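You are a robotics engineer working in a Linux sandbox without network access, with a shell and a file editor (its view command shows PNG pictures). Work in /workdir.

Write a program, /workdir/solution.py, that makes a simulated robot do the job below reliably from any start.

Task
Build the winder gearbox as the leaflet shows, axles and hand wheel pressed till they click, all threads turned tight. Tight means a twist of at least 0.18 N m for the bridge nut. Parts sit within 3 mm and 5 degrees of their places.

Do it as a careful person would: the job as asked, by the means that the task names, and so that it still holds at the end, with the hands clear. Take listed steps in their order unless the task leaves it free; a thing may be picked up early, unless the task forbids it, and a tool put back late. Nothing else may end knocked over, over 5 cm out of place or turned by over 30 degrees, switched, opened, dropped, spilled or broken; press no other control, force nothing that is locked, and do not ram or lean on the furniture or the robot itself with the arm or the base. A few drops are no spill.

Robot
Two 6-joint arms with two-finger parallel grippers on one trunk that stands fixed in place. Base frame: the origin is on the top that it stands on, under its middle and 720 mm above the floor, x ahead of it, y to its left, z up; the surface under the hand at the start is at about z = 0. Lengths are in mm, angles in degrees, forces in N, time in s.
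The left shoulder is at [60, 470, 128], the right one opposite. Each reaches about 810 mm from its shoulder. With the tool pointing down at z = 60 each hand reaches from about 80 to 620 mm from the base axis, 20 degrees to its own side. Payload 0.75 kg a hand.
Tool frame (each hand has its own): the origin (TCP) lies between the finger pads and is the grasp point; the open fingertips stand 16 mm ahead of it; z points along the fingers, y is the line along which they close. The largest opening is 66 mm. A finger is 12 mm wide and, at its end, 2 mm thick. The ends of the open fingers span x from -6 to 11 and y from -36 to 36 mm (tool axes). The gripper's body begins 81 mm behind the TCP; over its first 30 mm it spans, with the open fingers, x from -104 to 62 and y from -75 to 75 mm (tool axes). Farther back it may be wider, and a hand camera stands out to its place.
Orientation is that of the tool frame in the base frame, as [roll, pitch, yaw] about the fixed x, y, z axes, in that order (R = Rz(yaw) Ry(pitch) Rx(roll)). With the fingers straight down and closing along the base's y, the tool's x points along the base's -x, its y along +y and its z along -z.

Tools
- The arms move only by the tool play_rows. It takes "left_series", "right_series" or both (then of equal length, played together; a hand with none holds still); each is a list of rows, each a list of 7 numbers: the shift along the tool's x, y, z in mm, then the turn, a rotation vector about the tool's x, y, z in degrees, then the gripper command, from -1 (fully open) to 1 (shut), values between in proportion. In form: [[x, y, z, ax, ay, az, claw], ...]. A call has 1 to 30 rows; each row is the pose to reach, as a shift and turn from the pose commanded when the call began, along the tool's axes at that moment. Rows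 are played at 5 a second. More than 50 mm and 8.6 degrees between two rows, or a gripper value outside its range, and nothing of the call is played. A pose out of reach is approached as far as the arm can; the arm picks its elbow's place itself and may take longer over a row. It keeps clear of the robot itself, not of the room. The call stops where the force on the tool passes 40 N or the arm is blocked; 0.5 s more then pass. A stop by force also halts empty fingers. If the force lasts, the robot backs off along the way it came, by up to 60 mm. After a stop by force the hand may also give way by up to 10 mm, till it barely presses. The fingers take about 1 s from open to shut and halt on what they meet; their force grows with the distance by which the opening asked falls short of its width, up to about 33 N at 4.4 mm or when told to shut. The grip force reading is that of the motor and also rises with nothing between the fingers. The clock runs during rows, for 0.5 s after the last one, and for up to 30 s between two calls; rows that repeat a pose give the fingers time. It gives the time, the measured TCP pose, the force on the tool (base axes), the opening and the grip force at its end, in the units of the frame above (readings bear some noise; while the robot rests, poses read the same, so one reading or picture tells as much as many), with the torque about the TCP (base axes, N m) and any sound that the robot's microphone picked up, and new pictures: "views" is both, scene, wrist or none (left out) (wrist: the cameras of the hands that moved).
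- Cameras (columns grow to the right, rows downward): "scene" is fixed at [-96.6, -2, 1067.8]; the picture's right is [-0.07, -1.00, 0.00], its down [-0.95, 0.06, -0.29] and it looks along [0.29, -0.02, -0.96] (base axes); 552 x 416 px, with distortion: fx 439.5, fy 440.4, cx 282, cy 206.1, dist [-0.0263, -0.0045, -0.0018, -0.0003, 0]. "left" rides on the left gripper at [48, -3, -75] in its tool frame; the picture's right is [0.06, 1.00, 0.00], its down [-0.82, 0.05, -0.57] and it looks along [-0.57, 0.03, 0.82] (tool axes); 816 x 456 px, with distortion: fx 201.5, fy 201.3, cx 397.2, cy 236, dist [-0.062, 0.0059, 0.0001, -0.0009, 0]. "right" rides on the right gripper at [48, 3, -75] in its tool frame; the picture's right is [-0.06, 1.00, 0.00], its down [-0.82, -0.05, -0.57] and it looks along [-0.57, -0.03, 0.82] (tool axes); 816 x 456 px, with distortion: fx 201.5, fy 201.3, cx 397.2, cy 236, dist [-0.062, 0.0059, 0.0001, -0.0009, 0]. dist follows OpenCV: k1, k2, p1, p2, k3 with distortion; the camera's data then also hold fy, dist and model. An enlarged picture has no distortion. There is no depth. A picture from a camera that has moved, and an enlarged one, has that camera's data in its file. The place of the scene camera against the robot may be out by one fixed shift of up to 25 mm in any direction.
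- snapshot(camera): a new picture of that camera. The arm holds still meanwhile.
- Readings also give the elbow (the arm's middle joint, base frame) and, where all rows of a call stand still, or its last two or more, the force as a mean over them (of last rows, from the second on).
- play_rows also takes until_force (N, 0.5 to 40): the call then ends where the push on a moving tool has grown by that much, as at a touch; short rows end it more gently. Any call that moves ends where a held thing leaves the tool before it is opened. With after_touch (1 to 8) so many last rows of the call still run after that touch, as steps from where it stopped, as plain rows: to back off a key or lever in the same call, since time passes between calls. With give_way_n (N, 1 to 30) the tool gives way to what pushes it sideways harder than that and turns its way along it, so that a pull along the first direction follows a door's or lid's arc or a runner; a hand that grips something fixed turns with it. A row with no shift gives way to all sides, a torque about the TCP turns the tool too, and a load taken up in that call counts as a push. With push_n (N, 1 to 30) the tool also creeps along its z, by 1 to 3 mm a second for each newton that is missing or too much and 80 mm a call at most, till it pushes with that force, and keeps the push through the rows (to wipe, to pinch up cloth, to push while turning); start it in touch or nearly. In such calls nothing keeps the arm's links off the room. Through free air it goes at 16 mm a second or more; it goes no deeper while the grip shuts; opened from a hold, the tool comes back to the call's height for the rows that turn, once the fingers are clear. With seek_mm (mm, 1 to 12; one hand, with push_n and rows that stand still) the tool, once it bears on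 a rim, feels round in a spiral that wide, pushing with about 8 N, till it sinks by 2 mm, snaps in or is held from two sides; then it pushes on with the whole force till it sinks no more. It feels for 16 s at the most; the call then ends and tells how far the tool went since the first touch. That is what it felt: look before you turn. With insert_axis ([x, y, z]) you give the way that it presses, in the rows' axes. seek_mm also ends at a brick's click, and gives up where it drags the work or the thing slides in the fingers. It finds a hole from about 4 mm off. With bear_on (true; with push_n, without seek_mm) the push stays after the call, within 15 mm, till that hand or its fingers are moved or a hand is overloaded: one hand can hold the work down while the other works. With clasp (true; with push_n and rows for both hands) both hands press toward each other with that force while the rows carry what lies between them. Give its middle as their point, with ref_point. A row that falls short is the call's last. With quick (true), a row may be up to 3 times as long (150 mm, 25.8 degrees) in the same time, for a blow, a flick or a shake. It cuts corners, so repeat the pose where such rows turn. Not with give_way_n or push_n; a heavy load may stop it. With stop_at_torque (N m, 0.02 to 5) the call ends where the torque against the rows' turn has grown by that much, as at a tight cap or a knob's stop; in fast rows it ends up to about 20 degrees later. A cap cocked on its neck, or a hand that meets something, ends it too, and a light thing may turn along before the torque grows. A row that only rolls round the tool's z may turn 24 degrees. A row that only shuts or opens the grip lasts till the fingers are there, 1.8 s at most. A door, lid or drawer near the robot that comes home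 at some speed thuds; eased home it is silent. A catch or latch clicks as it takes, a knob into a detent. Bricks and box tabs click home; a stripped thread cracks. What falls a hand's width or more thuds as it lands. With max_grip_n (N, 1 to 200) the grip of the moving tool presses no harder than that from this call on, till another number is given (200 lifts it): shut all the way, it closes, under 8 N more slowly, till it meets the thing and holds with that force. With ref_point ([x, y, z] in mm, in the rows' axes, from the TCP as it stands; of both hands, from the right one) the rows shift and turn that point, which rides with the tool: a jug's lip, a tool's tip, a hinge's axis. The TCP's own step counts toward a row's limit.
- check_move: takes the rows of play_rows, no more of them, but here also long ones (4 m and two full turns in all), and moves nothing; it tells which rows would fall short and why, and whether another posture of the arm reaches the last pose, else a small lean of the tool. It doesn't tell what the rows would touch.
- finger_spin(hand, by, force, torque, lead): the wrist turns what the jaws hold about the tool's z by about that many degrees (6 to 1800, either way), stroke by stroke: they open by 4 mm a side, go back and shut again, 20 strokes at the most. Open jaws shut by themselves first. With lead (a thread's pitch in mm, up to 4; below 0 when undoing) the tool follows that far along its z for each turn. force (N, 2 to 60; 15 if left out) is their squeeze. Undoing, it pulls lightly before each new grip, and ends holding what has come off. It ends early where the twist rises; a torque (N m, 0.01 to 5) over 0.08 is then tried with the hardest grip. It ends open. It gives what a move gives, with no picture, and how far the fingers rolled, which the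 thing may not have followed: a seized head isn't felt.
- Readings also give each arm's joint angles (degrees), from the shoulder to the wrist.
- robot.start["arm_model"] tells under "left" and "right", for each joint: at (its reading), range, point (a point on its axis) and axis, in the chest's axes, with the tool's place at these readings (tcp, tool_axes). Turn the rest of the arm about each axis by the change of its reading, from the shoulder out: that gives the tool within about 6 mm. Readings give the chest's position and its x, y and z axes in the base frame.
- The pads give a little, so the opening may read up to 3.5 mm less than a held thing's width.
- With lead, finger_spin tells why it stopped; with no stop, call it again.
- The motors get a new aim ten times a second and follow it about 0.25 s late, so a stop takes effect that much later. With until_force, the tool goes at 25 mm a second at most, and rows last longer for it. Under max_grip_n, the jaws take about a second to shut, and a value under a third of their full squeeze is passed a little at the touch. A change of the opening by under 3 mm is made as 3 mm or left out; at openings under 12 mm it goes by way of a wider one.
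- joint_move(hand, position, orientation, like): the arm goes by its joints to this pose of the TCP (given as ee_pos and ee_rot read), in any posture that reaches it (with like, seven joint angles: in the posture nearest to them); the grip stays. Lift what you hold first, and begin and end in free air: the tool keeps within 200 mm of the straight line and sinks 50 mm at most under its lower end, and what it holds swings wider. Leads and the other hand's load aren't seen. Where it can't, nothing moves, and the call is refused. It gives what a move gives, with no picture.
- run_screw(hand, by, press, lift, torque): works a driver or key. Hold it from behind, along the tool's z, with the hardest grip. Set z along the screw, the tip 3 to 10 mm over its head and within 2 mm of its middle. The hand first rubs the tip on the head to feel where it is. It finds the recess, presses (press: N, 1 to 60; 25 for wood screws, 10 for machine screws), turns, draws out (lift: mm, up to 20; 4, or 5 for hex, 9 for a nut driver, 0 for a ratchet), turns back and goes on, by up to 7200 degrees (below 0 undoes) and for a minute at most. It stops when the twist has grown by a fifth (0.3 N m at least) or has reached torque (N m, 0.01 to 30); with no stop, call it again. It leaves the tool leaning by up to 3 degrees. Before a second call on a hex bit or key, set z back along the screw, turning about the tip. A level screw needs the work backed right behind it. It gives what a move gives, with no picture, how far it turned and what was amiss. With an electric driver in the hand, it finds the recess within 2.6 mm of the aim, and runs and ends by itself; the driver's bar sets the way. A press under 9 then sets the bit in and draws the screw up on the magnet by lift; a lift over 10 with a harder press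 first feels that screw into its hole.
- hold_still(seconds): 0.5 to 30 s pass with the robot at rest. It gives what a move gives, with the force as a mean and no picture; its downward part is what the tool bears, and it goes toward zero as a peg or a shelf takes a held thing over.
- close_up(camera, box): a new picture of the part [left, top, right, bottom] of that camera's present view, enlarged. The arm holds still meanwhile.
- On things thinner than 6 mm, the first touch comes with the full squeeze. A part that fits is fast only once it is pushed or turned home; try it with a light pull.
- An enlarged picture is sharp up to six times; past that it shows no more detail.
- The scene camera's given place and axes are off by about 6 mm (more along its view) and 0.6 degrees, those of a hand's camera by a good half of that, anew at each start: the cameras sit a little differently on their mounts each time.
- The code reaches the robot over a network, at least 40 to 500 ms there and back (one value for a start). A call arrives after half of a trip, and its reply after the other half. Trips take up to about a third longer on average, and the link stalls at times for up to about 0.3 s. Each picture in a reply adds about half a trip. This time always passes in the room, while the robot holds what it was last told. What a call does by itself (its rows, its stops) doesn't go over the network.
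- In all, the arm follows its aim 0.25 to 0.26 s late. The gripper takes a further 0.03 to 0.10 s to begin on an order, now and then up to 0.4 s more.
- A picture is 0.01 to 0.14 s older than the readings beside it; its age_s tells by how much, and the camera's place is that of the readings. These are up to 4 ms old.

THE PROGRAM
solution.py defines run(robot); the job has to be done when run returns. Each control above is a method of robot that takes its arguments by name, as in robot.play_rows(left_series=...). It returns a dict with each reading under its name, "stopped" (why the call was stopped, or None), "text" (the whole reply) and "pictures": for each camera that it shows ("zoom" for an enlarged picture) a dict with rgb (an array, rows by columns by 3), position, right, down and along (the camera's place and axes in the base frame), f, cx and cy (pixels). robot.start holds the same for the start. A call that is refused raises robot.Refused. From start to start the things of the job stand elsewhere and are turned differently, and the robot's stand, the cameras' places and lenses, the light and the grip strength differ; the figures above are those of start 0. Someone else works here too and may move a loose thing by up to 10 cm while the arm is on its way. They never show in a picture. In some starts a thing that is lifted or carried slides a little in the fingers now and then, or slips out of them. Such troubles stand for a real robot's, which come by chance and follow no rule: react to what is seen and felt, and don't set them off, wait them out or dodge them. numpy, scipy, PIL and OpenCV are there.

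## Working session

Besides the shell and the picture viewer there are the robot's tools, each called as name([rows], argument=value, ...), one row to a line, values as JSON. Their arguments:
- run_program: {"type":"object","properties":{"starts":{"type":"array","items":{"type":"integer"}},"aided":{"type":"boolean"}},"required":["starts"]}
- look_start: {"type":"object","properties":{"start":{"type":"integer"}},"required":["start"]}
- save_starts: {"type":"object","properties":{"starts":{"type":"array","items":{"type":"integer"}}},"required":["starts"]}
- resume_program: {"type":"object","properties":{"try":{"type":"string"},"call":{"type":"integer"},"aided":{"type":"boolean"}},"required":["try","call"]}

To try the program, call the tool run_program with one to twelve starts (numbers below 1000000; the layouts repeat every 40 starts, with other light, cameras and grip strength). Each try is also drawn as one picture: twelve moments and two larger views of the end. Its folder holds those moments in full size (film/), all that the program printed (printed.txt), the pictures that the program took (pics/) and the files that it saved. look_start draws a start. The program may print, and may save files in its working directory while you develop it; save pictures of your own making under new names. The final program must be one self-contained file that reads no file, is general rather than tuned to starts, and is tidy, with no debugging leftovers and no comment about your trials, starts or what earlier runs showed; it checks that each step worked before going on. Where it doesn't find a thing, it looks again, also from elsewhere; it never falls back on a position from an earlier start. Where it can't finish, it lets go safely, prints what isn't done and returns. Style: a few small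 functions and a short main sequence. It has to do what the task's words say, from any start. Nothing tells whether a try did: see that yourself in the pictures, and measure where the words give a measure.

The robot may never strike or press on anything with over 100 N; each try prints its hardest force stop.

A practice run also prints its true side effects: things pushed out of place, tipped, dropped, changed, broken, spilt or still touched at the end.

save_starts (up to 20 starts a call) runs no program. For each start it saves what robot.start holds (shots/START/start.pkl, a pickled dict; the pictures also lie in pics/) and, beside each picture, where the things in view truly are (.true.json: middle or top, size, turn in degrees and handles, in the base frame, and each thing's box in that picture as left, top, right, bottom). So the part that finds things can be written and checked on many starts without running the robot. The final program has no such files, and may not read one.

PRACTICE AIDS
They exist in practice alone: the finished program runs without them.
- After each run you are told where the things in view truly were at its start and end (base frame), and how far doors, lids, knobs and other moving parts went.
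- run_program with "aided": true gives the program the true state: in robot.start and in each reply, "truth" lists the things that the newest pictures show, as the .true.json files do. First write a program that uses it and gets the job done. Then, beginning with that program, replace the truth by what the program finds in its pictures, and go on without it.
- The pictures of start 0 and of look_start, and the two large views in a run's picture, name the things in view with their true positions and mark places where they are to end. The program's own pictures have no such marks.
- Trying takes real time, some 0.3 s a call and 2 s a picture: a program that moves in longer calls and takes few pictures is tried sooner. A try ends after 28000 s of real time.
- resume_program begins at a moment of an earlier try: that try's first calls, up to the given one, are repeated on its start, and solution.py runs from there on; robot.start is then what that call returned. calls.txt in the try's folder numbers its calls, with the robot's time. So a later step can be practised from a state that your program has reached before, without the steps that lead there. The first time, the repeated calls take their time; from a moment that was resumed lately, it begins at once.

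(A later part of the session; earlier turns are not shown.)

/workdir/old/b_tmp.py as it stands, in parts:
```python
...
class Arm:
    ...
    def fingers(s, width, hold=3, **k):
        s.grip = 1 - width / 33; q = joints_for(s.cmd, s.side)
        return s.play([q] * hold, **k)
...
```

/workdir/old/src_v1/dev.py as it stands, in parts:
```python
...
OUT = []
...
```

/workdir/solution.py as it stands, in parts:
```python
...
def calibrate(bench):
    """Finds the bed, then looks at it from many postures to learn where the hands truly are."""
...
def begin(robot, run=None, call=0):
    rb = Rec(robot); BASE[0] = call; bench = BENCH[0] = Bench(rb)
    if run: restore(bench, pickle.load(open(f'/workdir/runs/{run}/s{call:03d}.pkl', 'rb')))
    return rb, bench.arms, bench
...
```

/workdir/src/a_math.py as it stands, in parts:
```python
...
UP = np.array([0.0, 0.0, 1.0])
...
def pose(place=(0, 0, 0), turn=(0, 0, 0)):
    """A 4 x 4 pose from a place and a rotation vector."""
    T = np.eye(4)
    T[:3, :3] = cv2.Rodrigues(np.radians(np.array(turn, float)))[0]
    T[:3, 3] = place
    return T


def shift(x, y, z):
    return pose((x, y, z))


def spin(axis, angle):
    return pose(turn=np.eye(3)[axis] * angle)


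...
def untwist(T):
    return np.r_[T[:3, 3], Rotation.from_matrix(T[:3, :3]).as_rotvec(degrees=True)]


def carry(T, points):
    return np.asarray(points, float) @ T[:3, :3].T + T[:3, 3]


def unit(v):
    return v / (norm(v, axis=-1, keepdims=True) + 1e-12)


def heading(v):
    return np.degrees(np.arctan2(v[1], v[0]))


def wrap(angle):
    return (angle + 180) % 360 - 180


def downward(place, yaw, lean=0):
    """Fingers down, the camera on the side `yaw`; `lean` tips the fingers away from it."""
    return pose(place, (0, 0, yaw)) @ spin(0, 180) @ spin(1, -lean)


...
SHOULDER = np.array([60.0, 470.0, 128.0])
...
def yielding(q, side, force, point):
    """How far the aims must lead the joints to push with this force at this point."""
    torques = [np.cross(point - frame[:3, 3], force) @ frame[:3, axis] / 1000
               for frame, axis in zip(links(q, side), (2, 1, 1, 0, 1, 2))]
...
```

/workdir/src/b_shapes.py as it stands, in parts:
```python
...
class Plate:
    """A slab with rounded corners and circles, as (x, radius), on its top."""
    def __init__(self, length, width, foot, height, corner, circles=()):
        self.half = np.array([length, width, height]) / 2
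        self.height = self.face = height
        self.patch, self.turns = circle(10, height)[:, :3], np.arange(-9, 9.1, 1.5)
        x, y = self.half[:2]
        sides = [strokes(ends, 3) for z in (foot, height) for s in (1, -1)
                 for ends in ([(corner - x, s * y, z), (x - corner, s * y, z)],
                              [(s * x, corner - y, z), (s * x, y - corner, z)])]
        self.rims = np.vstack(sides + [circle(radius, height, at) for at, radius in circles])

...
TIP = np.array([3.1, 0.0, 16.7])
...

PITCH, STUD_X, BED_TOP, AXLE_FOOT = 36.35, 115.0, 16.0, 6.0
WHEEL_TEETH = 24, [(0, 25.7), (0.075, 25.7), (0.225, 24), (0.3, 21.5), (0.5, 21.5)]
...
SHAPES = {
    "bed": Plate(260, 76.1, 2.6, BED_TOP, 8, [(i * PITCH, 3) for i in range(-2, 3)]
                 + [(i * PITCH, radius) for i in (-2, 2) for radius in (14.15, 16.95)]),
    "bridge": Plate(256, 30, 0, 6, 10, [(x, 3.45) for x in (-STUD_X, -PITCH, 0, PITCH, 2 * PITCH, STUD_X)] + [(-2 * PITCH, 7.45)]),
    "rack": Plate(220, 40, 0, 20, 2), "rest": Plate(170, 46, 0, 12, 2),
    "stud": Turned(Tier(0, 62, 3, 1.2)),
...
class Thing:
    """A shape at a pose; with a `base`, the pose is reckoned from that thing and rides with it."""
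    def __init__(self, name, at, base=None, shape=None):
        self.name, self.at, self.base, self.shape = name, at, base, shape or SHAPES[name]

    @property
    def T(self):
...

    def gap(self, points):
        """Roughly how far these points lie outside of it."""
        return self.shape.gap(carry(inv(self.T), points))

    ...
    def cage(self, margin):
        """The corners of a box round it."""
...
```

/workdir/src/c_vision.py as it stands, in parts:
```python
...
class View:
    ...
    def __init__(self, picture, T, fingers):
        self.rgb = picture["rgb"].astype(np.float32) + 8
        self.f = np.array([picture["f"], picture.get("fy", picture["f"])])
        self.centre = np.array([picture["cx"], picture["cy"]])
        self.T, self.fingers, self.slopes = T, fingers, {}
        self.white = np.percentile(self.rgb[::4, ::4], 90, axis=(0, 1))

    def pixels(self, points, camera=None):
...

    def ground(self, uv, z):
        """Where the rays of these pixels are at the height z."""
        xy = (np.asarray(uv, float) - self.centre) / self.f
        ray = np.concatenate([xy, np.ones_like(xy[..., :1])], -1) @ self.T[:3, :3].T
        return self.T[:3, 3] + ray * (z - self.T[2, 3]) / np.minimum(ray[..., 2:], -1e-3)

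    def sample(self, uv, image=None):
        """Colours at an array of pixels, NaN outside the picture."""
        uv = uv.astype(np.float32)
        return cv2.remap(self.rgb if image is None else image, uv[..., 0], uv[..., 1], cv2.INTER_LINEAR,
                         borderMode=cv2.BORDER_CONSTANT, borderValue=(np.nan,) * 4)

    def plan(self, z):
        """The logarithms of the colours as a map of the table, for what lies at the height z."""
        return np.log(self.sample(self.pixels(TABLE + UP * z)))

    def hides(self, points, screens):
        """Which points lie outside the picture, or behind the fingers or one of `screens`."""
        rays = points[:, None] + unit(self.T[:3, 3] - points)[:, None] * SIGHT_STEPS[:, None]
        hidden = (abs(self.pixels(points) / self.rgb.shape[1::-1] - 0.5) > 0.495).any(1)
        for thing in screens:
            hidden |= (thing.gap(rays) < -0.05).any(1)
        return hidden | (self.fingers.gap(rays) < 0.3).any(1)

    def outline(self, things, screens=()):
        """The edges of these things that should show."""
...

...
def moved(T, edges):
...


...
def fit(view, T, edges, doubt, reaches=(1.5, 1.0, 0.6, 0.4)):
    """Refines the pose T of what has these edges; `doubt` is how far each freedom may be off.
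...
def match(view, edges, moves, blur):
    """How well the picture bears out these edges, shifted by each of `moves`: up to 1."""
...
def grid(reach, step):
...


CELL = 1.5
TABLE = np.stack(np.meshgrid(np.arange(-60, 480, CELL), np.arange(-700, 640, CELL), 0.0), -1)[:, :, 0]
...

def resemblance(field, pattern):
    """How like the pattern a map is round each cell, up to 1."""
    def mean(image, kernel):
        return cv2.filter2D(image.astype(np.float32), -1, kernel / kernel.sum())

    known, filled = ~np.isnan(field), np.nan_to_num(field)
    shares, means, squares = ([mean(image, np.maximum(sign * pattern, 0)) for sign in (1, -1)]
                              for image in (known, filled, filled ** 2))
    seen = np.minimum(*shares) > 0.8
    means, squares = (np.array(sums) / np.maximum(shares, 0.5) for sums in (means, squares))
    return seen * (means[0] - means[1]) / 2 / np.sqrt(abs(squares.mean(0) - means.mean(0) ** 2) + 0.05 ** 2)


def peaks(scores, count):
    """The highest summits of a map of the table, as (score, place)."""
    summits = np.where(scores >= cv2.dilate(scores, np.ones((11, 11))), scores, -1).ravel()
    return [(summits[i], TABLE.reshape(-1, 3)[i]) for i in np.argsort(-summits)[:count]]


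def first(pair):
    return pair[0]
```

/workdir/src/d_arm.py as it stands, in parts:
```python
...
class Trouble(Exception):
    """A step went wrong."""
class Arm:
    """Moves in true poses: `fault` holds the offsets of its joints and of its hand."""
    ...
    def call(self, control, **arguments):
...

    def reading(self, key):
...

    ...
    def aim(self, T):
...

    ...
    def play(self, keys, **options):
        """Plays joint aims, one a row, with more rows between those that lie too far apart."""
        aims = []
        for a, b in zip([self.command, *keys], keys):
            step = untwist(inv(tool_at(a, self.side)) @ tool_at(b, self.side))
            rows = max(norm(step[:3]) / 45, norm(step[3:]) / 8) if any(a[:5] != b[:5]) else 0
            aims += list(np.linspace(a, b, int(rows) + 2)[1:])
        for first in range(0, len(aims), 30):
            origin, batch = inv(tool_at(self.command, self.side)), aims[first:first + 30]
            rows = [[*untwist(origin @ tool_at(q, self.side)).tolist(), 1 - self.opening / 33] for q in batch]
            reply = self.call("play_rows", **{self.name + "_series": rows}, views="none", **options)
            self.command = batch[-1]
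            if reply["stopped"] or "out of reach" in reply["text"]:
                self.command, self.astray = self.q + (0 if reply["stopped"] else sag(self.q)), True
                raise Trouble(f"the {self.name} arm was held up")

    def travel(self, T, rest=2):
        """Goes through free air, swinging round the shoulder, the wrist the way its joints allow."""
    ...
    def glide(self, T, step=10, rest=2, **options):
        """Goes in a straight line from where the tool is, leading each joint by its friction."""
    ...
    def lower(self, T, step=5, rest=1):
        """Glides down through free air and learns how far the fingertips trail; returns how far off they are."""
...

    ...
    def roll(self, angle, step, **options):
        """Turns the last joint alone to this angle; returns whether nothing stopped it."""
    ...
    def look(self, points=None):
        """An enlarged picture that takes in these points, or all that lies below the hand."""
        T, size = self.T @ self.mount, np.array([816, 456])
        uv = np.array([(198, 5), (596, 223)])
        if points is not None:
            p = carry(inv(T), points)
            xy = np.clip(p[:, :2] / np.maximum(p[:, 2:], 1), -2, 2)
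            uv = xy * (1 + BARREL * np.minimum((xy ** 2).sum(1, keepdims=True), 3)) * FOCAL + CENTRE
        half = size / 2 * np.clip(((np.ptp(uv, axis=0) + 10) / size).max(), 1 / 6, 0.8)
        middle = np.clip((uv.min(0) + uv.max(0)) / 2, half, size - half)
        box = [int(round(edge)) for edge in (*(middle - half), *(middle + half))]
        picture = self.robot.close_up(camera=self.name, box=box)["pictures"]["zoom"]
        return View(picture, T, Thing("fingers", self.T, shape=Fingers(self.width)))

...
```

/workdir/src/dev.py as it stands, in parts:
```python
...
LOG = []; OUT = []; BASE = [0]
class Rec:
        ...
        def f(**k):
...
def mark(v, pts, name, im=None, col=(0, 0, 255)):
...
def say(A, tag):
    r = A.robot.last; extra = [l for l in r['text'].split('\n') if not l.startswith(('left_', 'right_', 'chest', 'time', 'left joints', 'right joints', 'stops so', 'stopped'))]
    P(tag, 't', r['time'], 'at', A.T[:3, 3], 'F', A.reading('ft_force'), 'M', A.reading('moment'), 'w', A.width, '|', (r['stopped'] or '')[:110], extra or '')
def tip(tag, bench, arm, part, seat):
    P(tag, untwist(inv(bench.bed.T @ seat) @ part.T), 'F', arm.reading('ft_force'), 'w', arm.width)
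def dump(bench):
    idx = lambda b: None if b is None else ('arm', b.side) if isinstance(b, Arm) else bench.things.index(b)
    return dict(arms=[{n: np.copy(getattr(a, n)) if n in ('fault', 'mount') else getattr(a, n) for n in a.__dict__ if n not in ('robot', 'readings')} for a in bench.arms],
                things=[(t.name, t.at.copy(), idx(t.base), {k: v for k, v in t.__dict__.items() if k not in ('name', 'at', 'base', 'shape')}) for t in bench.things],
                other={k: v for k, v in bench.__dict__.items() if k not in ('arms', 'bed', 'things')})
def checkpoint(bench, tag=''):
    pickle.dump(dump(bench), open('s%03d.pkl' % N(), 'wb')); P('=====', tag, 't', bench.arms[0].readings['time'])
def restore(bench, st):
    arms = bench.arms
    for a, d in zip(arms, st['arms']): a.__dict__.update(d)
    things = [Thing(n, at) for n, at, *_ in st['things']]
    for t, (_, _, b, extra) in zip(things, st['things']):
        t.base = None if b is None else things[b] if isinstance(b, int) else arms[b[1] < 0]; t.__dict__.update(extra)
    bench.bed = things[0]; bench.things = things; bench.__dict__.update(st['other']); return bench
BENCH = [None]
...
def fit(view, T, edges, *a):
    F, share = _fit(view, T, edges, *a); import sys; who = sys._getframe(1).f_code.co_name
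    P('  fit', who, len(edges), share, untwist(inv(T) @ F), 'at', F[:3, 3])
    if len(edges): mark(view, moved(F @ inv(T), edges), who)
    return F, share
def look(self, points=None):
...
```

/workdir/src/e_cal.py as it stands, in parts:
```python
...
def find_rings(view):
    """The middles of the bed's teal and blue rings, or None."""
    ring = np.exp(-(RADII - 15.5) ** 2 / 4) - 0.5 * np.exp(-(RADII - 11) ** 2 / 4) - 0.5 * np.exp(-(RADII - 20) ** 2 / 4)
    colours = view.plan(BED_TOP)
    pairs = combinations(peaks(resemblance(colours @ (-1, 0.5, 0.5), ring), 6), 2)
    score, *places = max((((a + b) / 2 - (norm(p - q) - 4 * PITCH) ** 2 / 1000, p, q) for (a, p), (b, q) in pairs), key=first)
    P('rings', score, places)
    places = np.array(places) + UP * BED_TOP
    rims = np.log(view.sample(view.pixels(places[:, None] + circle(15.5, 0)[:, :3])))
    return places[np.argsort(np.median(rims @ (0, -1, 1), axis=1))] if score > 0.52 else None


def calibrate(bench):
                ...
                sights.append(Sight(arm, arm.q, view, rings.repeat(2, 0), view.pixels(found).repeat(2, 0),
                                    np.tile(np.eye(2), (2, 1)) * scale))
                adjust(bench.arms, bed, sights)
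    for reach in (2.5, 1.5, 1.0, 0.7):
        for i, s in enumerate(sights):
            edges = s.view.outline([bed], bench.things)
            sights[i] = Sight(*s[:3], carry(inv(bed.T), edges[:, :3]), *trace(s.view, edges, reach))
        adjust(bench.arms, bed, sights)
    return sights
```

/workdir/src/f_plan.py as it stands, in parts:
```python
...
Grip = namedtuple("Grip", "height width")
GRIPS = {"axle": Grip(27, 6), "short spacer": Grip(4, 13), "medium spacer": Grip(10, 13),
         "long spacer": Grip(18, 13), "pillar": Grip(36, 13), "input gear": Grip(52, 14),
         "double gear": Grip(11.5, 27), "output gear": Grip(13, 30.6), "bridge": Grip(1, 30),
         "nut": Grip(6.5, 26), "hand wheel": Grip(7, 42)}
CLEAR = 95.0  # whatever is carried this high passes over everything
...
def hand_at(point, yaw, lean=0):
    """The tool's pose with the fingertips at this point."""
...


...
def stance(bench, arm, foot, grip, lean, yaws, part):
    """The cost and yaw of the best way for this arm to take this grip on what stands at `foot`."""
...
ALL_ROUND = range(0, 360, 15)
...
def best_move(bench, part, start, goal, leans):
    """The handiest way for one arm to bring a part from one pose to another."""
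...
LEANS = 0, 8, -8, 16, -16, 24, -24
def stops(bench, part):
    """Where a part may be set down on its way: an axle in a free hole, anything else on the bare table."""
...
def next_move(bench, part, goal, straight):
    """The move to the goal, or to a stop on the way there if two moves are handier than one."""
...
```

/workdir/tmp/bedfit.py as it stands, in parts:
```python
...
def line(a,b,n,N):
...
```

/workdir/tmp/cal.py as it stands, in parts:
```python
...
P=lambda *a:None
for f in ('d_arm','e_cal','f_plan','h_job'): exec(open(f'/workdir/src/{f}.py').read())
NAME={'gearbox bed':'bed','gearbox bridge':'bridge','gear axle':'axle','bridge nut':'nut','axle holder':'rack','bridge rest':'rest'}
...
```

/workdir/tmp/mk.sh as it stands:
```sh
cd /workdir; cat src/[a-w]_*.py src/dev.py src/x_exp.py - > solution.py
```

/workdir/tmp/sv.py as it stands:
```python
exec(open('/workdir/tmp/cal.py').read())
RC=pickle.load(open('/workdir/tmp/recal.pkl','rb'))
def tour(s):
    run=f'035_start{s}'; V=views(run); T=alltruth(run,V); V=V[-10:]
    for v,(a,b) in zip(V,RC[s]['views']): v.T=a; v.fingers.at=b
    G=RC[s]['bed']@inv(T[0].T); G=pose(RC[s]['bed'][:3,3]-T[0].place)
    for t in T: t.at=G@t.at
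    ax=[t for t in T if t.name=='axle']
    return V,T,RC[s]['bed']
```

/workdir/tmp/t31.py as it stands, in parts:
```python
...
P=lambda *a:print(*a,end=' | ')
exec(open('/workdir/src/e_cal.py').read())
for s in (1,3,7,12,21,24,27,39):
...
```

```bash
cd /workdir; python3 - <<'EOF'
s=open('src/c_vision.py').read()
a=s.index("    def ground("); b=s.index("    def sample(")
s=s[:a]+s[b:]
a=s.index("    def plan("); b=s.index("    def hides(")
s=s[:a]+'''    def plan(self, z):
        """A map of what lies at the height z round the picture's middle: its cells and their log colours."""
        ray = self.T[:3, :3] @ np.r_[(self.size / 2 - self.centre) / self.f, 1]
        cells = self.T[:3, 3] + ray * (z - self.T[2, 3]) / ray[2] + square(270)
        return cells, np.log(self.sample(self.pixels(cells)))

'''+s[b:]
s=s.replace("        self.white =","        self.size, self.white = np.array(self.rgb.shape[1::-1]),").replace("self.pixels(points) / self.rgb.shape[1::-1]","self.pixels(points) / self.size")
a=s.index("CELL = 1.5"); b=s.index("def resemblance")
s=s[:a]+'''def square(reach):
    """The cells of a map."""
    count = int(reach / 1.5)
    return grid(count * 1.5, 1.5).reshape(2 * count + 1, -1, 3)


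'''+s[b:]
a=s.index("def peaks"); b=s.index("def first")
s=s[:a]+'''def peaks(cells, scores, count):
    """The highest summits of a map, as (score, place)."""
    summits = np.where(scores >= cv2.dilate(scores, np.ones((11, 11))), scores, -1).ravel()
    return [(summits[i], cells.reshape(-1, 3)[i]) for i in np.argsort(-summits)[:count]]


'''+s[b:]
open('src/c_vision.py','w').write(s)

s=open('src/e_cal.py').read()
a=s.index("    ring = np.exp("); b=s.index("    rims = np.log")
s=s[:a]+'''    r = norm(square(26), axis=2)
    ring = np.exp(-(r - 15.5) ** 2 / 4) - np.exp(-(r - 11) ** 2 / 4) - np.exp(-(r - 20) ** 2 / 4)
    cells, colours = view.plan(BED_TOP)
    pairs = combinations(peaks(cells, resemblance(colours @ (-1, 0.5, 0.5), ring), 6), 2)
    score, places = max((((a + b) / 2 - (norm(p - q) - 4 * PITCH) ** 2 / 1000, np.array([p, q]))
                         for (a, p), (b, q) in pairs), key=first)
    P('rings', score)
'''+s[b:]
s=s.replace("    return sights\n","    P('calibrated', len(sights), bench.arms[0].fault[:6], bench.arms[1].fault[:6], untwist(bed.T))\n")
open('src/e_cal.py','w').write(s)

s=open('src/b_shapes.py').read()
s=s.replace('"rack": Plate(220, 40, 0, 20, 2)','"rack": Plate(190, 40, 0, 24, 4)')
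s=s.replace("""        self.name, self.at, self.base, self.shape = name, at, base, shape or SHAPES[name]
""","""        self.name, self.at, self.base, self.shape = name, at, base, shape or SHAPES[name]
        self.step = None
""").replace("""    def gap(self, points):
        \"\"\"Roughly""","""    @T.setter
    def T(self, T):
        self.at = T if self.base is None else inv(self.base.T) @ T

    def gap(self, points):
        \"\"\"Roughly""")
open('src/b_shapes.py','w').write(s)

s=open('src/d_arm.py').read()
s=s.replace("""self.opening, self.command, self.lag, self.heard = 66.0, None, np.zeros(3), \"\"""","""self.opening, self.command, self.lag, self.clicks = 66.0, None, np.zeros(3), 0""")
s=s.replace("""        self.heard += " ".join(line for line in reply["text"].split("\\n") if line.startswith("heard"))
""","""        heard = " ".join(line for line in reply["text"].split("\\n") if line.startswith("heard"))
        self.clicks += heard.count("snap") - heard.count("pop")
""")
s=s.replace("""                raise Trouble(f"the {self.name} arm was held up")""","""                raise Trouble(reply["stopped"] or f"the {self.name} arm does not reach")""")
s=s.replace("""        except Trouble:
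            return False
""","""        except Trouble as stop:
            if "torque" not in str(stop):
                raise
            return False
""").replace("returns whether nothing stopped it","returns whether no torque stopped it")
s=s.replace("""self.robot.close_up(camera=self.name, box=box)""","""self.call("close_up", camera=self.name, box=box)""")
s=s.replace("""    def push(self, force, point):
        \"\"\"Bears down on a point harder by this force, each joint led by just what it yields.\"\"\"
        lead = yielding(self.q + self.fault[:6], self.side, -UP * force, point)
        self.play([self.command + lead * share for share in (0.5, 1, 1, 1)])
""","""    def rise(self, z, rest=0):
        \"\"\"Lifts the fingertips straight up to this height.\"\"\"
        self.glide(pose(UP * max(15, z - carry(self.T, TIP)[2])) @ self.T, 15, rest)

    def push(self, force, point):
        \"\"\"Bears down on a point harder by this force, each joint led by just what it yields.\"\"\"
        lead = yielding(self.q + self.fault[:6], self.side, -UP * force, point)
        self.play([self.command + lead * share for share in (0.5, 1, 1, 1)])

    def click(self, point, relief):
        \"\"\"Bears down ever harder till it clicks, then takes that load off, and `relief` more, the way it came.\"\"\"
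        clicks, load = self.clicks, 0
        while self.clicks <= clicks and load < 48 and self.reading("ft_force")[2] < 33:
            self.push(4, point)
            load += 4
        P('click', self.clicks - clicks, load, self.reading('ft_force'), carry(self.T, TIP) - point)
        self.push(-load - relief, point)
""")
open('src/d_arm.py','w').write(s)
EOF
cat > src/g_find.py <<'EOF'


# ---------------------------------------------------------------- finding things

WHITE, TEAL = (1, 1, 1), (0.35, 0.61, 0.61)
PAINTS = {"rack": (0.73, 0.6, 0.45), "bridge": (0.78, 0.2, 0.22), "double gear": (1.03, 0.54, 0.32),
          "output gear": (0.34, 0.47, 0.83), "hand wheel": TEAL, "input gear": TEAL, "pillar": (0.7, 0.57, 0.27),
          "nut": (0.25, 0.25, 0.25), "long spacer": WHITE, "medium spacer": WHITE, "short spacer": WHITE}
NOWHERE = shift(0, 0, -999)


def best_guess(bench, view, part, moves, turns=(0,), blur=0.5):
    """Which of these shifts and turns of a part, with what rides on it, the picture bears out best: (score, pose)."""
    family, options = bench.family(part), []
    screens = [thing for thing in bench.things if thing not in family and norm(thing.place - part.place) < 200]
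    for turn in turns:
        guess = [Thing(thing.name, part.T @ spin(2, turn) @ inv(part.T) @ thing.T) for thing in family]
        scores = match(view, view.outline(guess, screens * (part is not bench.bed)), moves, blur)
        options.append((scores.max(), pose(moves[scores.argmax()]) @ part.T @ spin(2, turn)))
    return max(options, key=first)


def painted(view, name, T):
    """How well the colour on top of what stands at T suits this part, up to 1."""
    colours = view.sample(view.pixels(carry(T, SHAPES[name].patch))[None])[0]
    off = np.log(np.median(np.nan_to_num(colours, nan=1), axis=0) / view.white / PAINTS[name])
    return np.exp(-off.var() / 0.2 ** 2 - off.mean() ** 2 / 1.3 ** 2)


def sightings(view, name):
    """Where something of this part's outline and colour shows in the picture, as (score, pose, view)."""
    shape, paint, found = SHAPES[name], np.log(PAINTS[name]), []
    cells, colours = view.plan(shape.face + REST_TOP * (name == "bridge"))
    field = colours @ unit(paint - paint.mean() + 0.001)
    around = square(shape.half[0] + 8)
    bore = norm(around, axis=2) < 2.9
    for yaw in range(0, 180, 20) if isinstance(shape, Plate) else [0]:
        gap = shape.gap(carry(spin(2, -yaw), around + UP * (shape.face - 0.1)))
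        outside = (gap > 0) * (gap < 3 + shape.half[1] / 4) * (10 * bore + (name != "nut"))
        for score, place in peaks(cells, resemblance(field, (gap < 0) - outside), 24 if name == "nut" else 8):
            T = pose(place - UP * shape.face, (0, 0, yaw))
            found.append((score * painted(view, name, T), T, view))
    return found


def candidates(bench, views, part):
    """Poses that the part may have, the likeliest first, with how well all the pictures bear them out."""
    plate, tried, options = isinstance(part.shape, Plate), [], []
    for score, T, view in sorted((s for view in views for s in sightings(view, part.name)), key=first, reverse=True):
        if score < 0.2 or len(tried) == (4 if plate else 16):
            break
        if all(norm(T[:3, 3] - place) > 4 + 20 * plate for place in tried) and bench.is_free(T[:3, 3]):
            tried.append(T[:3, 3])
            part.T = T
            if plate:
                part.T = best_guess(bench, view, part, grid(24, 2), np.arange(-12, 13, 3), 1.2)[1]
            part.T = best_guess(bench, view, part, grid(5, 0.8), np.add.outer(part.shape.turns, [0, 180][:1 + plate]).ravel())[1]
            scores = [best_guess(bench, view, part, grid(4, 0.8))[0] * painted(view, part.name, part.T)
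                      for view in views if not view.hides(carry(part.T, part.shape.patch), []).any()]
            options.append((sum(scores) / (len(scores) + 1), part.T))
            part.T = NOWHERE
    return sorted(options, key=first, reverse=True)


def survey(bench):
    """Finds the bed and all that stands loose on the table; what is in doubt gets a close look."""
    views, parts = list(bench.tour()), [thing for thing in bench.things if thing.name in PAINTS and thing.base is None]
    view = max(views, key=lambda view: len(view.outline([bench.bed])))
    if best_guess(bench, view, bench.bed, grid(8, 1))[0] < 0.3:
        bench.bed.T = best_guess(bench, view, bench.bed, grid(112, 4), np.arange(-45, 46, 3), 2.5)[1]
        bench.bed.T = best_guess(bench, view, bench.bed, grid(6, 0.8), np.arange(-2, 2.1, 0.5))[1]
    for part in parts:
        part.T = NOWHERE
    for name in PAINTS:
        missing = [part for part in parts if part.name == name]
        for support, T in candidates(bench, views, missing[0]) if missing else ():
            if missing and support > 0.1 and bench.is_free(T[:3, 3]):
                missing[0].T = T
                P('found', name, support, T[:3, 3], heading(T[:3, 0]))
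                if support > 0.22 and "spacer" not in name or confirm(bench, missing[0]):
                    missing.pop(0)
                else:
                    missing[0].T = NOWHERE
    bench.backdrop = max(bench.backdrop, *(part.place[0] + 38 for part in parts))


def confirm(bench, part):
    """Looks at a part from close by, where its height shows too."""
    move, foot = best_move(bench, part, part.T, part.T, LEANS), part.place[2]
    if move.cost == np.inf:
        return False
    hover(bench, move, part)
    found = locate(bench, move.arm, part, 12, 10) and abs(part.place[2] - foot) < 4.5
    P('confirm', found, part.place)
    part.T = pose(UP * (foot - part.place[2])) @ part.T
    return found


def locate(bench, arm, part, reach, height_doubt=1):
    """Looks for a part within `reach` of where it should stand; returns whether it is there."""
    view = arm.look(part.cage(reach + 3))
    guess = Thing(part.name, best_guess(bench, view, part, grid(reach, 0.8), part.shape.turns)[1])
    edges = view.outline([guess], bench.others(part))
    T, share = fit(view, guess.T, edges, np.array([3, 3, height_doubt, 0.3, 0.3, 3]), (1, 0.6, 0.4))
    if share > 0.25:
        part.T = pose(T[:3, 3], (0, 0, heading(T[:3, 0])))
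    return share > 0.25


def see_bed(bench, view):
    """Finds the bed afresh in this picture."""
    bed = bench.bed
    for reach in (0, 12):
        before, bed.T = bed.T, best_guess(bench, view, bed, grid(reach, 1))[1]
        edges = view.outline(bench.family(bed), bench.things)
        T, share = fit(view, bed.T, edges, np.array([2, 2, 0.5, 0.1, 0.1, 0.5]), (2.5, 1.5, 1, 0.6, 0.4))
        bed.T = T if share > 0.45 else before
        if share > 0.45:
            return
    raise Trouble("the bed is not where it was")


def see_held(view, arm, part):
    """Checks how the part sits in the fingers."""
    edges, options = view.outline([part]), []
    moves = np.array([(x, 0, z) for x in np.arange(-4, 4.1, 0.5) for z in np.arange(-6, 6.1, 1)]) @ arm.T[:3, :3].T
    slid = pose(moves[match(view, edges, moves, 0.4).argmax()])
    for start, doubt, favour in ((np.eye(4), (0.5, 0.5, 0.3, 0.3, 0.3, 3), 0.15), (slid, (1.5,) * 5 + (3,), 0)):
        T, share = fit(view, start @ part.T, moved(start, edges), np.array(doubt), (1, 0.6, 0.4))
        options.append((match(view, view.outline([Thing(part.name, T)]), np.zeros((1, 3)), 0.3)[0] + favour, T))
    P('held', np.array([o[0] for o in options]), untwist(inv(arm.T) @ max(options, key=first)[1] @ inv(part.at))[3:], (inv(arm.T) @ max(options, key=first)[1] - part.at)[:3, 3])
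    part.T = max(options, key=first)[1]


def see_seated(bench, arm, part, step):
    """Checks that the part just let go stands on its seat."""
    view = arm.look(part.cage(30))
    see_bed(bench, view)
    rises = np.arange(-3, step.entry - step.z + 3, 0.7)
    score, T = best_guess(bench, view, part, UP * rises[:, None], part.shape.turns, 0.4)
    rise = T[2, 3] - part.place[2]
    P('seated', score, rise)
    mark(view, view.outline([Thing(part.name, T)], bench.others(part)), 'seated')
    if score < 0.05:
        part.base, part.at = None, NOWHERE
        raise Trouble(f"the {part.name} is not on the bed")
    if rise > 3.5 and part.name != "axle":
        part.T = T
        raise Trouble(f"the {part.name} is stuck above its seat")
EOF
cat > src/h_job.py <<'EOF'


# ---------------------------------------------------------------- the bench

Step = namedtuple("Step", "name x z entry")  # a seat on the bed, and the height at which the part meets its pin
LEAFLET = [*(Step("axle", i * PITCH, AXLE_FOOT, BED_TOP) for i in range(-2, 3)),
           Step("short spacer", 0, 16, 70), Step("medium spacer", PITCH, 16, 70), Step("long spacer", 2 * PITCH, 16, 70),
           Step("input gear", -2 * PITCH, 16, 70), Step("double gear", -PITCH, 16, 70), Step("double gear", 0, 25, 70),
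           Step("double gear", PITCH, 34, 70), Step("output gear", 2 * PITCH, 43, 70),
           Step("pillar", -STUD_X, 16, 78), Step("pillar", STUD_X, 16, 78), Step("bridge", 0, 64, 78),
           Step("nut", -STUD_X, 70, 81), Step("nut", STUD_X, 70, 81), Step("hand wheel", -2 * PITCH, 75, 83)]


class Bench:
    """The two arms and all that is known to stand on the table."""

    def __init__(self, robot):
        readings, rack = dict(robot.start), Thing("rack", NOWHERE)
        self.arms = [Arm(robot, side, readings) for side in (1, -1)]
        self.bed, self.backdrop, self.tours = Thing("bed", NOWHERE), 340, 0
        self.things = [self.bed, rack, *(Thing("stud", shift(x, 0, BED_TOP), self.bed) for x in (-STUD_X, STUD_X)),
                       *(Thing("axle", shift(38 * i, 0, AXLE_FOOT), rack) for i in range(-2, 3)),
                       *(Thing(step.name, NOWHERE) for step in LEAFLET if step.name != "axle")]

    def others(self, part):
        return [thing for thing in self.things if thing is not part]

    def family(self, part):
        """The part and what rides on it, but for what may turn its teeth any way."""
        return [part] + [thing for thing in self.things if thing.base is part and len(thing.shape.turns) != 8 and thing.name != "nut"]

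    def is_free(self, place):
        return all(thing.gap(place + UP) > 5 for thing in self.things)

    def held(self, arm):
        return next((thing for thing in self.things if thing.base is arm), None)

    def open_steps(self):
        """What is left to do, in order; the farthest axle hole comes first, so that the nearer ones can pass axles on."""
        steps = [step for step in LEAFLET if all(thing.step != step for thing in self.things)]
        axles = sorted((step for step in steps if step.name == "axle"),
                       key=lambda step: -norm(carry(self.bed.T, (step.x, 0, 0)) - SHOULDER))
        return axles + steps[len(axles):]

    def unclicked(self):
        fits = [thing for thing in self.things if thing.step and thing.name in ("axle", "hand wheel")]
        return fits if sum(arm.clicks for arm in self.arms) < len(fits) else []

    def make_way(self, arm):
        """Parks the other arm."""
        for other in self.arms:
            parking = downward((250, 470 * other.side, 230), 180)
            if other is not arm and norm((other.T - parking)[:3, 3]) > 40:
                other.travel(parking, rest=0)

    def tour(self):
        """Pictures of the whole table top, taken from other places each time."""
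        aside = (0, 0, 30, -25)[self.tours % 4]
        self.tours += 1
        for arm in self.arms:
            self.make_way(arm)
            arm.opening = 0 if self.held(arm) else 66
            for x, y in ((320, 120), (125, 100), (135, 260), (320, 300), (300, 500)):
                arm.travel(downward((x, (y + aside) * arm.side, 270), 180 + aside), rest=4)
                yield arm.look()


# ---------------------------------------------------------------- handling


def holds(arm, part):
    return abs(arm.width + 1.5 - GRIPS[part.name].width) < 2.7


def approach(move, part, height):
    """The hand's pose with the fingertips so high above the part's foot."""
    yaw = move.pick_yaw
    if part.name == "bridge":
        yaw += wrap(2 * (heading(part.T[:3, 0]) - yaw)) / 2
    return hand_at(part.place + UP * height, yaw, move.lean) @ shift(TIP[0] * (part.name == "nut"), 0, 0)


def hover(bench, move, part):
    bench.make_way(move.arm)
    move.arm.opening = GRIPS[part.name].width + 12
    move.arm.travel(approach(move, part, CLEAR + 5 - part.place[2]), rest=4)


def pick(bench, move, part):
    arm, grip = move.arm, GRIPS[part.name]
    hover(bench, move, part)
    for reach, height, step in ((12, part.shape.height + 8, 20), (3, grip.height, 8)):
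        if not locate(bench, arm, part, reach):
            raise Trouble(f"the {part.name} is not where it was")
        arm.lower(approach(move, part, height), step, rest=4 if reach > 3 else 2)
    held = inv(arm.T) @ part.T
    arm.grip(0)
    P('gripped', arm.width, carry(inv(held), TIP))
    if not holds(arm, part):
        raise Trouble(f"the fingers missed the {part.name}")
    held[1, 3] -= carry(held, UP * grip.height)[1]
    part.origin, part.base, part.at, part.step = part.T, arm, held, None
    part.place_yaw, part.lean = move.place_yaw, move.lean
    arm.glide(pose(UP * 20) @ arm.T, rest=0)
    arm.glide(pose(UP * max(0, CLEAR - part.place[2])) @ arm.T, step=30, rest=0)


def let_go(arm, part, base, T):
    arm.glide(arm.T, rest=0)
    arm.grip(arm.width + 12, max_grip_n=200)
    part.base = base
    part.T = T
    arm.rise(CLEAR + 15, rest=3)


def turned_to_place(part, place):
    """The pose that the held part gets at this place when the hand turns as planned."""
    return pose(place, (0, 0, heading((downward(place, part.place_yaw, part.lean) @ part.at)[:3, 0])))


def set_down(bench, part, T):
    """Stands the held part on the table."""
    arm = part.base
    arm.travel(pose(UP * CLEAR) @ T @ inv(part.at), rest=0)
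    arm.glide(pose(UP * 18) @ T @ inv(part.at), step=25, rest=4)
    see_held(arm.look(part.cage(8)), arm, part)
    arm.lower(pose(UP * 5) @ T @ inv(part.at))
    arm.glide(pose(-UP - arm.lag) @ T @ inv(part.at), step=3)
    let_go(arm, part, None, T)


FEELERS = [(0, 0)] + [(1.7 * np.cos(a), 1.7 * np.sin(a)) for a in np.radians([0, 180, 60, 240, 120, 300])]


class Fitting:
    """A held part on its way to its seat on the bed."""

    def __init__(self, bench, part, step):
        self.bench, self.arm, self.part, self.step = bench, part.base, part, step
        self.seat = shift(step.x, 0, step.z)
        if part.name != "bridge":
            self.seat = inv(bench.bed.T) @ turned_to_place(part, carry(bench.bed.T, self.seat[:3, 3]))
            self.seat = pose(self.seat[:3, 3], (0, 0, heading(self.seat[:3, 0])))

    @property
    def height(self):
        return carry(inv(self.bench.bed.T), self.part.place)[2]

    def hand(self, z, aside=(0, 0), turn=0):
        return self.bench.bed.T @ shift(*aside, z - self.step.z) @ self.seat @ spin(2, turn) @ inv(self.part.at)

    def line_up(self):
        """Brings the part over its seat and looks at both in one picture."""
        arm, part, bed = self.arm, self.part, self.bench.bed
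        self.bench.make_way(arm)
        arm.travel(self.hand(max(CLEAR, self.step.entry + 34)), rest=0)
        arm.glide(self.hand(self.step.entry + 18), step=20, rest=4)
        if part.name in ("input gear", "hand wheel"):
            arm.grip(0, max_grip_n=3)
        if not holds(arm, part):
            raise Trouble(f"the {part.name} has slipped")
        view = arm.look(np.vstack([part.cage(6), carry(bed.T, grid(42, 84) + (self.step.x, 0, BED_TOP))]))
        see_held(view, arm, part)
        see_bed(self.bench, view)

    def enter(self):
        """Starts the part on its pin or in its hole, feeling round if it does not go at once."""
        arm, entry = self.arm, self.step.entry
        for aside in FEELERS:
            for tries_left in (2, 1, 0):
                off = arm.lower(self.hand(entry + 5, aside), rest=2)
                P('off', off)
                if norm(off[:2]) < 0.8 and abs(off[2]) < 3 or not tries_left:
                    break
                arm.glide(self.hand(entry + 18, aside), rest=1)
            arm.glide(pose(-arm.lag) @ self.hand(entry - 7, aside), step=4)
            tip('enter', self)
            if self.height < entry - 3.5:
                return
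            arm.glide(self.hand(entry + 18, aside), rest=1)
        raise Trouble(f"the {self.part.name} does not go on")

    def sink(self):
        """Lowers the part to its seat, turning a gear till its teeth mesh."""
        self.arm.glide(self.hand(self.step.z - 1), step=8)
        tip('down', self)
        for turn in (3, 6, 9, 12, 15, 9, 3, -3) if "gear" in self.part.name else ():
            if self.height > self.step.z + 4:
                self.arm.glide(self.hand(self.height - 3, turn=turn), rest=1)
                tip(turn, self)

    def release(self):
        let_go(self.arm, self.part, self.bench.bed, self.bench.bed.T @ self.seat)


def tighten(arm):
    """Runs the held nut down its stud, stroke by stroke, and turns it tight."""
    start, turned, drag = arm.T, 0, []
    for _ in range(12):
        arm.play([np.r_[arm.aim(pose(-UP * (2 + min(turned / 360, 4.5))) @ start)[:5], arm.command[5]]])
        begun = arm.q[5]
        if arm.roll(150, 10.1, stop_at_torque=0.15):
            drag.append(arm.reading("moment")[2])
        else:
            for _ in range(15):
                arm.roll(arm.command[5] + 1, 2)
                if arm.reading("moment")[2] > np.median(drag or [0.15]) + TIGHT:
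                    P('tight', turned + arm.q[5] - begun, arm.reading('moment')[2], np.array(drag), carry(inv(start), arm.T[:3, 3]))
                    return
        turned += arm.q[5] - begun
        P('turned', turned, carry(inv(start), arm.T[:3, 3]), arm.reading('ft_force'), arm.reading('moment')[2])
        arm.grip(38)
        arm.roll(-150, 22)
        arm.grip(0)
    raise Trouble("a nut does not come tight")


TIGHT = 0.27  # N m, with a margin for the reading's noise


def press(bench, part):
    """Presses on a part's top with the shut fingertips till it clicks."""
    def top(above=0):
        return carry(part.T, UP * (part.shape.height + above))

    _, yaw, arm = min(((*stance(bench, arm, top(), Grip(0, 0), 0, ALL_ROUND, part), arm) for arm in bench.arms), key=first)
    P('press', part.name, part.at[0, 3], arm.name, yaw)
    bench.make_way(arm)
    arm.opening = 0
    arm.travel(hand_at(top(35), yaw), rest=4)
    see_bed(bench, arm.look(carry(bench.bed.T, grid(42, 84) + (part.at[0, 3], 0, 40))))
    arm.lower(hand_at(top(20), yaw))
    arm.lower(hand_at(top(5), yaw), rest=2)
    arm.glide(pose(-arm.lag) @ hand_at(top(-2), yaw), step=3)
    arm.click(top(), relief=20)
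    arm.rise(CLEAR + 15)


# ---------------------------------------------------------------- the job


def fetch(bench, step):
    """Takes up a part for this step; what is out of one hand's reach is passed on by way of a stop."""
    for straight in (False, True):
        goal = bench.bed.T @ shift(step.x, 0, step.z)
        parts = [t for t in bench.things if t.name == step.name and not t.step and t.place[2] > NOWHERE[2, 3] / 2]
        if not parts:
            raise Trouble(f"the {step.name} is not to be seen")
        part = min(parts, key=lambda part: best_move(bench, part, part.T, goal, LEANS).cost)
        move = next_move(bench, part, goal, straight)
        P('move', part.name, part.place, move.cost, move.arm.name, move[2:5], move.goal is goal)
        pick(bench, move, part)
        if move.goal is goal:
            return part
        if part.name == "axle":
            fitting = Fitting(bench, part, step._replace(x=carry(inv(bench.bed.T), move.goal[:3, 3])[0]))
            fitting.line_up()
            fitting.enter()
            fitting.release()
        else:
            set_down(bench, part, turned_to_place(part, move.goal[:3, 3]))
    raise Trouble(f"the {step.name} is out of reach")


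def install(bench, step):
    part = next(filter(None, map(bench.held, bench.arms)), None) or fetch(bench, step)
    fitting = Fitting(bench, part, step)
    checkpoint(bench, 'held')
    fitting.line_up()
    fitting.enter()
    if part.name == "nut":
        tighten(fitting.arm)
    elif part.name not in ("input gear", "hand wheel"):
        fitting.sink()
    if part.name == "axle":
        fitting.arm.click(part.place, relief=0)
    fitting.release()
    see_seated(bench, fitting.arm, part, step)
    part.step, bench.last = step, step


def click_home(bench):
    """Presses axles and hand wheel, those nearest to the last work first, till every one has clicked and stayed so."""
    fitted = {thing.name: thing for thing in bench.things if thing.step}
    parts = sorted(bench.unclicked(), key=lambda part: (abs(part.step.x - bench.last.x), part.name == "axle"))
    parts = [part for part in parts if part.step != LEAFLET[0] or "input gear" not in fitted]
    nearest = [part for part in parts if part.step.x == bench.last.x]
    for part in nearest + (parts if bench.last.name != "input gear" else []):
        if bench.unclicked():
            press(bench, part)
    if bench.unclicked() and "input gear" in fitted and "bridge" not in fitted:
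        gear = fitted["input gear"]
        move = min((best_move(bench, gear, gear.T, stop, LEANS) for stop in stops(bench, gear)), key=first)
        pick(bench, move, gear)
        set_down(bench, gear, turned_to_place(gear, move.goal[:3, 3]))
        bench.last = LEAFLET[0]
    elif bench.unclicked():
        raise Trouble("an axle or the hand wheel does not click")


def clear_hands(bench):
    """Lifts both hands out of the work and notes what they have lost."""
    for arm in bench.arms:
        part = bench.held(arm)
        if part and not holds(arm, part):
            part.base, part.at, part = None, NOWHERE, None
        if not part:
            arm.grip(min(66, arm.width + 12), max_grip_n=200)
        if carry(arm.T, TIP)[2] < CLEAR + 60:
            arm.rise(CLEAR + 60)


def build(bench):
    setbacks = 0
    while bench.unclicked() or bench.open_steps():
        checkpoint(bench, 'click' if bench.unclicked() else bench.open_steps()[0])
        try:
            if bench.unclicked():
                click_home(bench)
            else:
                install(bench, bench.open_steps()[0])
        except Trouble as trouble:
            setbacks += 1
            P('TROUBLE', trouble)
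            if setbacks > LIMIT:
                raise
            clear_hands(bench)
            survey(bench)
EOF
python3 - <<'EOF'
s=open('/workdir/src/b_shapes.py').read()
s=s.replace("PITCH, STUD_X, BED_TOP, AXLE_FOOT = 36.35, 115.0, 16.0, 6.0","PITCH, STUD_X, BED_TOP, AXLE_FOOT, REST_TOP = 36.35, 115.0, 16.0, 6.0, 12.0").replace("np.arange(-9, 9.1, 1.5)","np.arange(-2.1, 2.2, 0.7)")
open('/workdir/src/b_shapes.py','w').write(s)
s=open('/workdir/src/dev.py').read()
s=s.replace("""def tip(tag, bench, arm, part, seat):
    P(tag, untwist(inv(bench.bed.T @ seat) @ part.T), 'F', arm.reading('ft_force'), 'w', arm.width)""","""def tip(tag, f):
    P(tag, untwist(inv(f.bench.bed.T @ f.seat) @ f.part.T)[:5], 'F', f.arm.reading('ft_force'), 'w', f.arm.width)""")
s=s.replace("for k, v in t.__dict__.items() if k not in ('name', 'at', 'base', 'shape')}","for k, v in ((k, tuple(v) if isinstance(v, tuple) else v) for k, v in t.__dict__.items()) if k not in ('name', 'at', 'base', 'shape')}")
s=s.replace("other={k: v for k, v in","other={k: tuple(v) if isinstance(v, tuple) else v for k, v in")
s=s.replace("t.__dict__.update(extra)","t.__dict__.update(extra); t.step = t.step and Step(*t.step)").replace("bench.__dict__.update(st['other']); return bench","bench.__dict__.update(st['other']); bench.last = Step(*st['other'].get('last', LEAFLET[0])); return bench")
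s=s.replace("P('=====', tag, 't', bench.arms[0].readings['time'])","P('=====', tag, 't', bench.arms[0].readings['time']); open('out.txt', 'w').write('\\n'.join(OUT) + '\\n')")
s=s.replace("P('  fit', who, len(edges), share, untwist(inv(T) @ F), 'at', F[:3, 3])","P('  fit', who, len(edges), share, untwist(inv(T) @ F)[[0, 1, 2, 5]])")
open('/workdir/src/dev.py','w').write(s)
EOF
cat > src/x_exp.py <<'EOF'
LIMIT = 3
def snap(bench, arm, part, m=25, tag='done'):
    v = arm.look(part.cage(m)); mark(v, v.outline([part], bench.things), tag); return v
def truths(*names):
    for t in LOG[-1][2].get('truth') or []:
        if any(n in t['name'] for n in names): P('   truth', t['name'], t['centre'], t['size'], 'yaw', t['yaw'], 'tilt', t['tilt'], t.get('foot_top_z'))
EOF
cat > tmp/t38.py <<'EOF'
exec(open('/workdir/tmp/sv.py').read()); exec(open('/workdir/src/g_find.py').read())
for s in list(RC)[int(sys.argv[1])::2]:
    V,T,B=tour(s); t0=time.time()
    class R: start={}
    bench=Bench(R); bench.bed.at=B; bench.tour=lambda:V
    out=[]
    def P(tag,name,sup,place,yaw):
        d=min([(norm(place[:2]-t.place[:2]),t.name) for t in T],key=first); out.append('%s %.2f %s'%(name[:6],sup,'OK' if d[0]<14 and d[1]==name else d[1][:6] if d[0]<14 else place[:2].round()))
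    confirm=lambda b,p: 'spacer' not in p.name or any(t.name==p.name and norm(t.place-p.place)<14 for t in T)
    survey(bench); ax=[t for t in bench.things if t.name=='axle']
    print(s,'%.0fs'%(time.time()-t0),' | '.join(out),'AX %.1f'%max(min(norm(a.place-t.place) for a in ax) for t in T if t.name=='axle'),norm(bench.bed.T-B))
EOF
sed -i "s/for f in ('d_arm','e_cal','f_plan','h_job')/for f in ('d_arm','e_cal','f_plan','g_find','h_job')/" tmp/cal.py
(python3 tmp/t38.py 0 > tmp/o0 2>&1 & python3 tmp/t38.py 1 > tmp/o1 2>&1; wait); cat tmp/o0 tmp/o1 | grep -v Warn
```

```text
1 24s rack 0.59 axle | bridge 0.71 OK | double 0.31 OK | double 0.26 OK | double 0.25 OK | output 0.37 OK | hand w 0.50 [ 363. -467.] | input  0.43 OK | pillar 0.56 OK | pillar 0.51 OK | nut 0.65 [197. 331.] | nut 0.64 [235. 384.] | long s 0.70 OK | medium 0.64 OK | short  0.63 OK AX 5.5 0.0
5 23s rack 0.50 axle | bridge 0.65 OK | double 0.35 OK | double 0.28 OK | double 0.21 OK | output 0.36 OK | hand w 0.46 [  81. -196.] | input  0.38 OK | pillar 0.54 OK | pillar 0.47 OK | nut 0.59 [246. 188.] | nut 0.50 [ 89. 195.] | long s 0.77 OK | medium 0.73 OK | short  0.67 OK AX 9.0 0.0
12 22s rack 0.51 axle | bridge 0.43 OK | double 0.37 OK | double 0.25 OK | double 0.21 OK | output 0.43 OK | hand w 0.50 [ 175. -151.] | input  0.32 OK | pillar 0.61 OK | pillar 0.46 OK | nut 0.63 [173. 265.] | nut 0.62 [ 87. 140.] | long s 0.80 OK | medium 0.79 OK | short  0.79 OK AX 1.1 0.0
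21 23s rack 0.51 axle | bridge 0.67 OK | double 0.35 OK | double 0.25 OK | double 0.23 OK | output 0.49 OK | hand w 0.50 [ 344. -488.] | input  0.31 OK | pillar 0.53 OK | pillar 0.47 OK | nut 0.65 [201. 176.] | nut 0.61 [272. 335.] | long s 0.45 OK | medium 0.79 OK | short  0.56 OK AX 3.3 0.0
30 24s rack 0.47 axle | bridge 0.72 OK | double 0.35 OK | double 0.29 OK | double 0.25 OK | output 0.39 OK | hand w 0.50 [ 318. -291.] | input  0.44 OK | pillar 0.63 OK | pillar 0.58 OK | nut 0.64 [322. 470.] | nut 0.62 [156. 295.] | long s 0.81 OK | medium 0.68 OK | short  0.79 OK AX 2.6 0.0
3 23s rack 0.54 axle | bridge 0.58 OK | double 0.30 OK | double 0.29 OK | double 0.24 OK | output 0.44 OK | hand w 0.54 [ 274. -325.] | input  0.39 OK | pillar 0.59 OK | pillar 0.54 OK | nut 0.61 [232.  65.] | nut 0.49 [299. 141.] | long s 0.77 OK | medium 0.66 OK | short  0.64 OK AX 4.2 0.0
8 22s rack 0.55 axle | bridge 0.66 OK | double 0.30 OK | double 0.28 OK | double 0.26 OK | output 0.36 OK | hand w 0.55 [ 299. -520.] | input  0.34 OK | pillar 0.62 OK | pillar 0.58 OK | nut 0.66 [235. 200.] | nut 0.58 [161. 147.] | long s 0.73 OK | medium 0.66 OK | short  0.62 OK AX 4.9 0.0
15 23s rack 0.50 axle | bridge 0.70 OK | double 0.32 OK | double 0.27 OK | double 0.24 OK | output 0.48 OK | hand w 0.46 [ 399. -262.] | input  0.22 OK | pillar 0.50 OK | pillar 0.48 OK | nut 0.65 [190.  49.] | nut 0.59 [164. 330.] | long s 0.59 OK | medium 0.58 OK | short  0.82 OK AX 1.0 0.0
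24 24s rack 0.53 axle | bridge 0.65 OK | double 0.30 OK | double 0.26 OK | double 0.18 OK | output 0.38 OK | hand w 0.53 [ 335. -498.] | input  0.36 OK | pillar 0.62 OK | pillar 0.51 OK | nut 0.58 [166. 177.] | nut 0.50 [317. -74.] | long s 0.55 OK | medium 0.62 OK | short  0.75 OK AX 1.8 0.0
39 24s rack 0.51 axle | bridge 0.41 OK | double 0.28 OK | double 0.28 OK | output 0.38 OK | hand w 0.55 [ 146. -293.] | input  0.43 OK | pillar 0.66 OK | pillar 0.63 OK | nut 0.61 [ 91. 139.] | nut 0.57 [237.  39.] | long s 0.77 OK | medium 0.70 OK | short  0.76 OK AX 1.9 0.0
```

```bash
cd /workdir; cat > tmp/full.sh <<'EOG'
cd /workdir; sh tmp/mk.sh <<'EOF'
@guarded
def run(robot):
    rb, arms, bench = begin(robot)
    calibrate(bench); checkpoint(bench, 'calibrated'); survey(bench); build(bench); P('DONE')
EOF
EOG
sh tmp/full.sh; python3 -m pyflakes solution.py | head
```

```text
python3.13: No module named pyflakes
```

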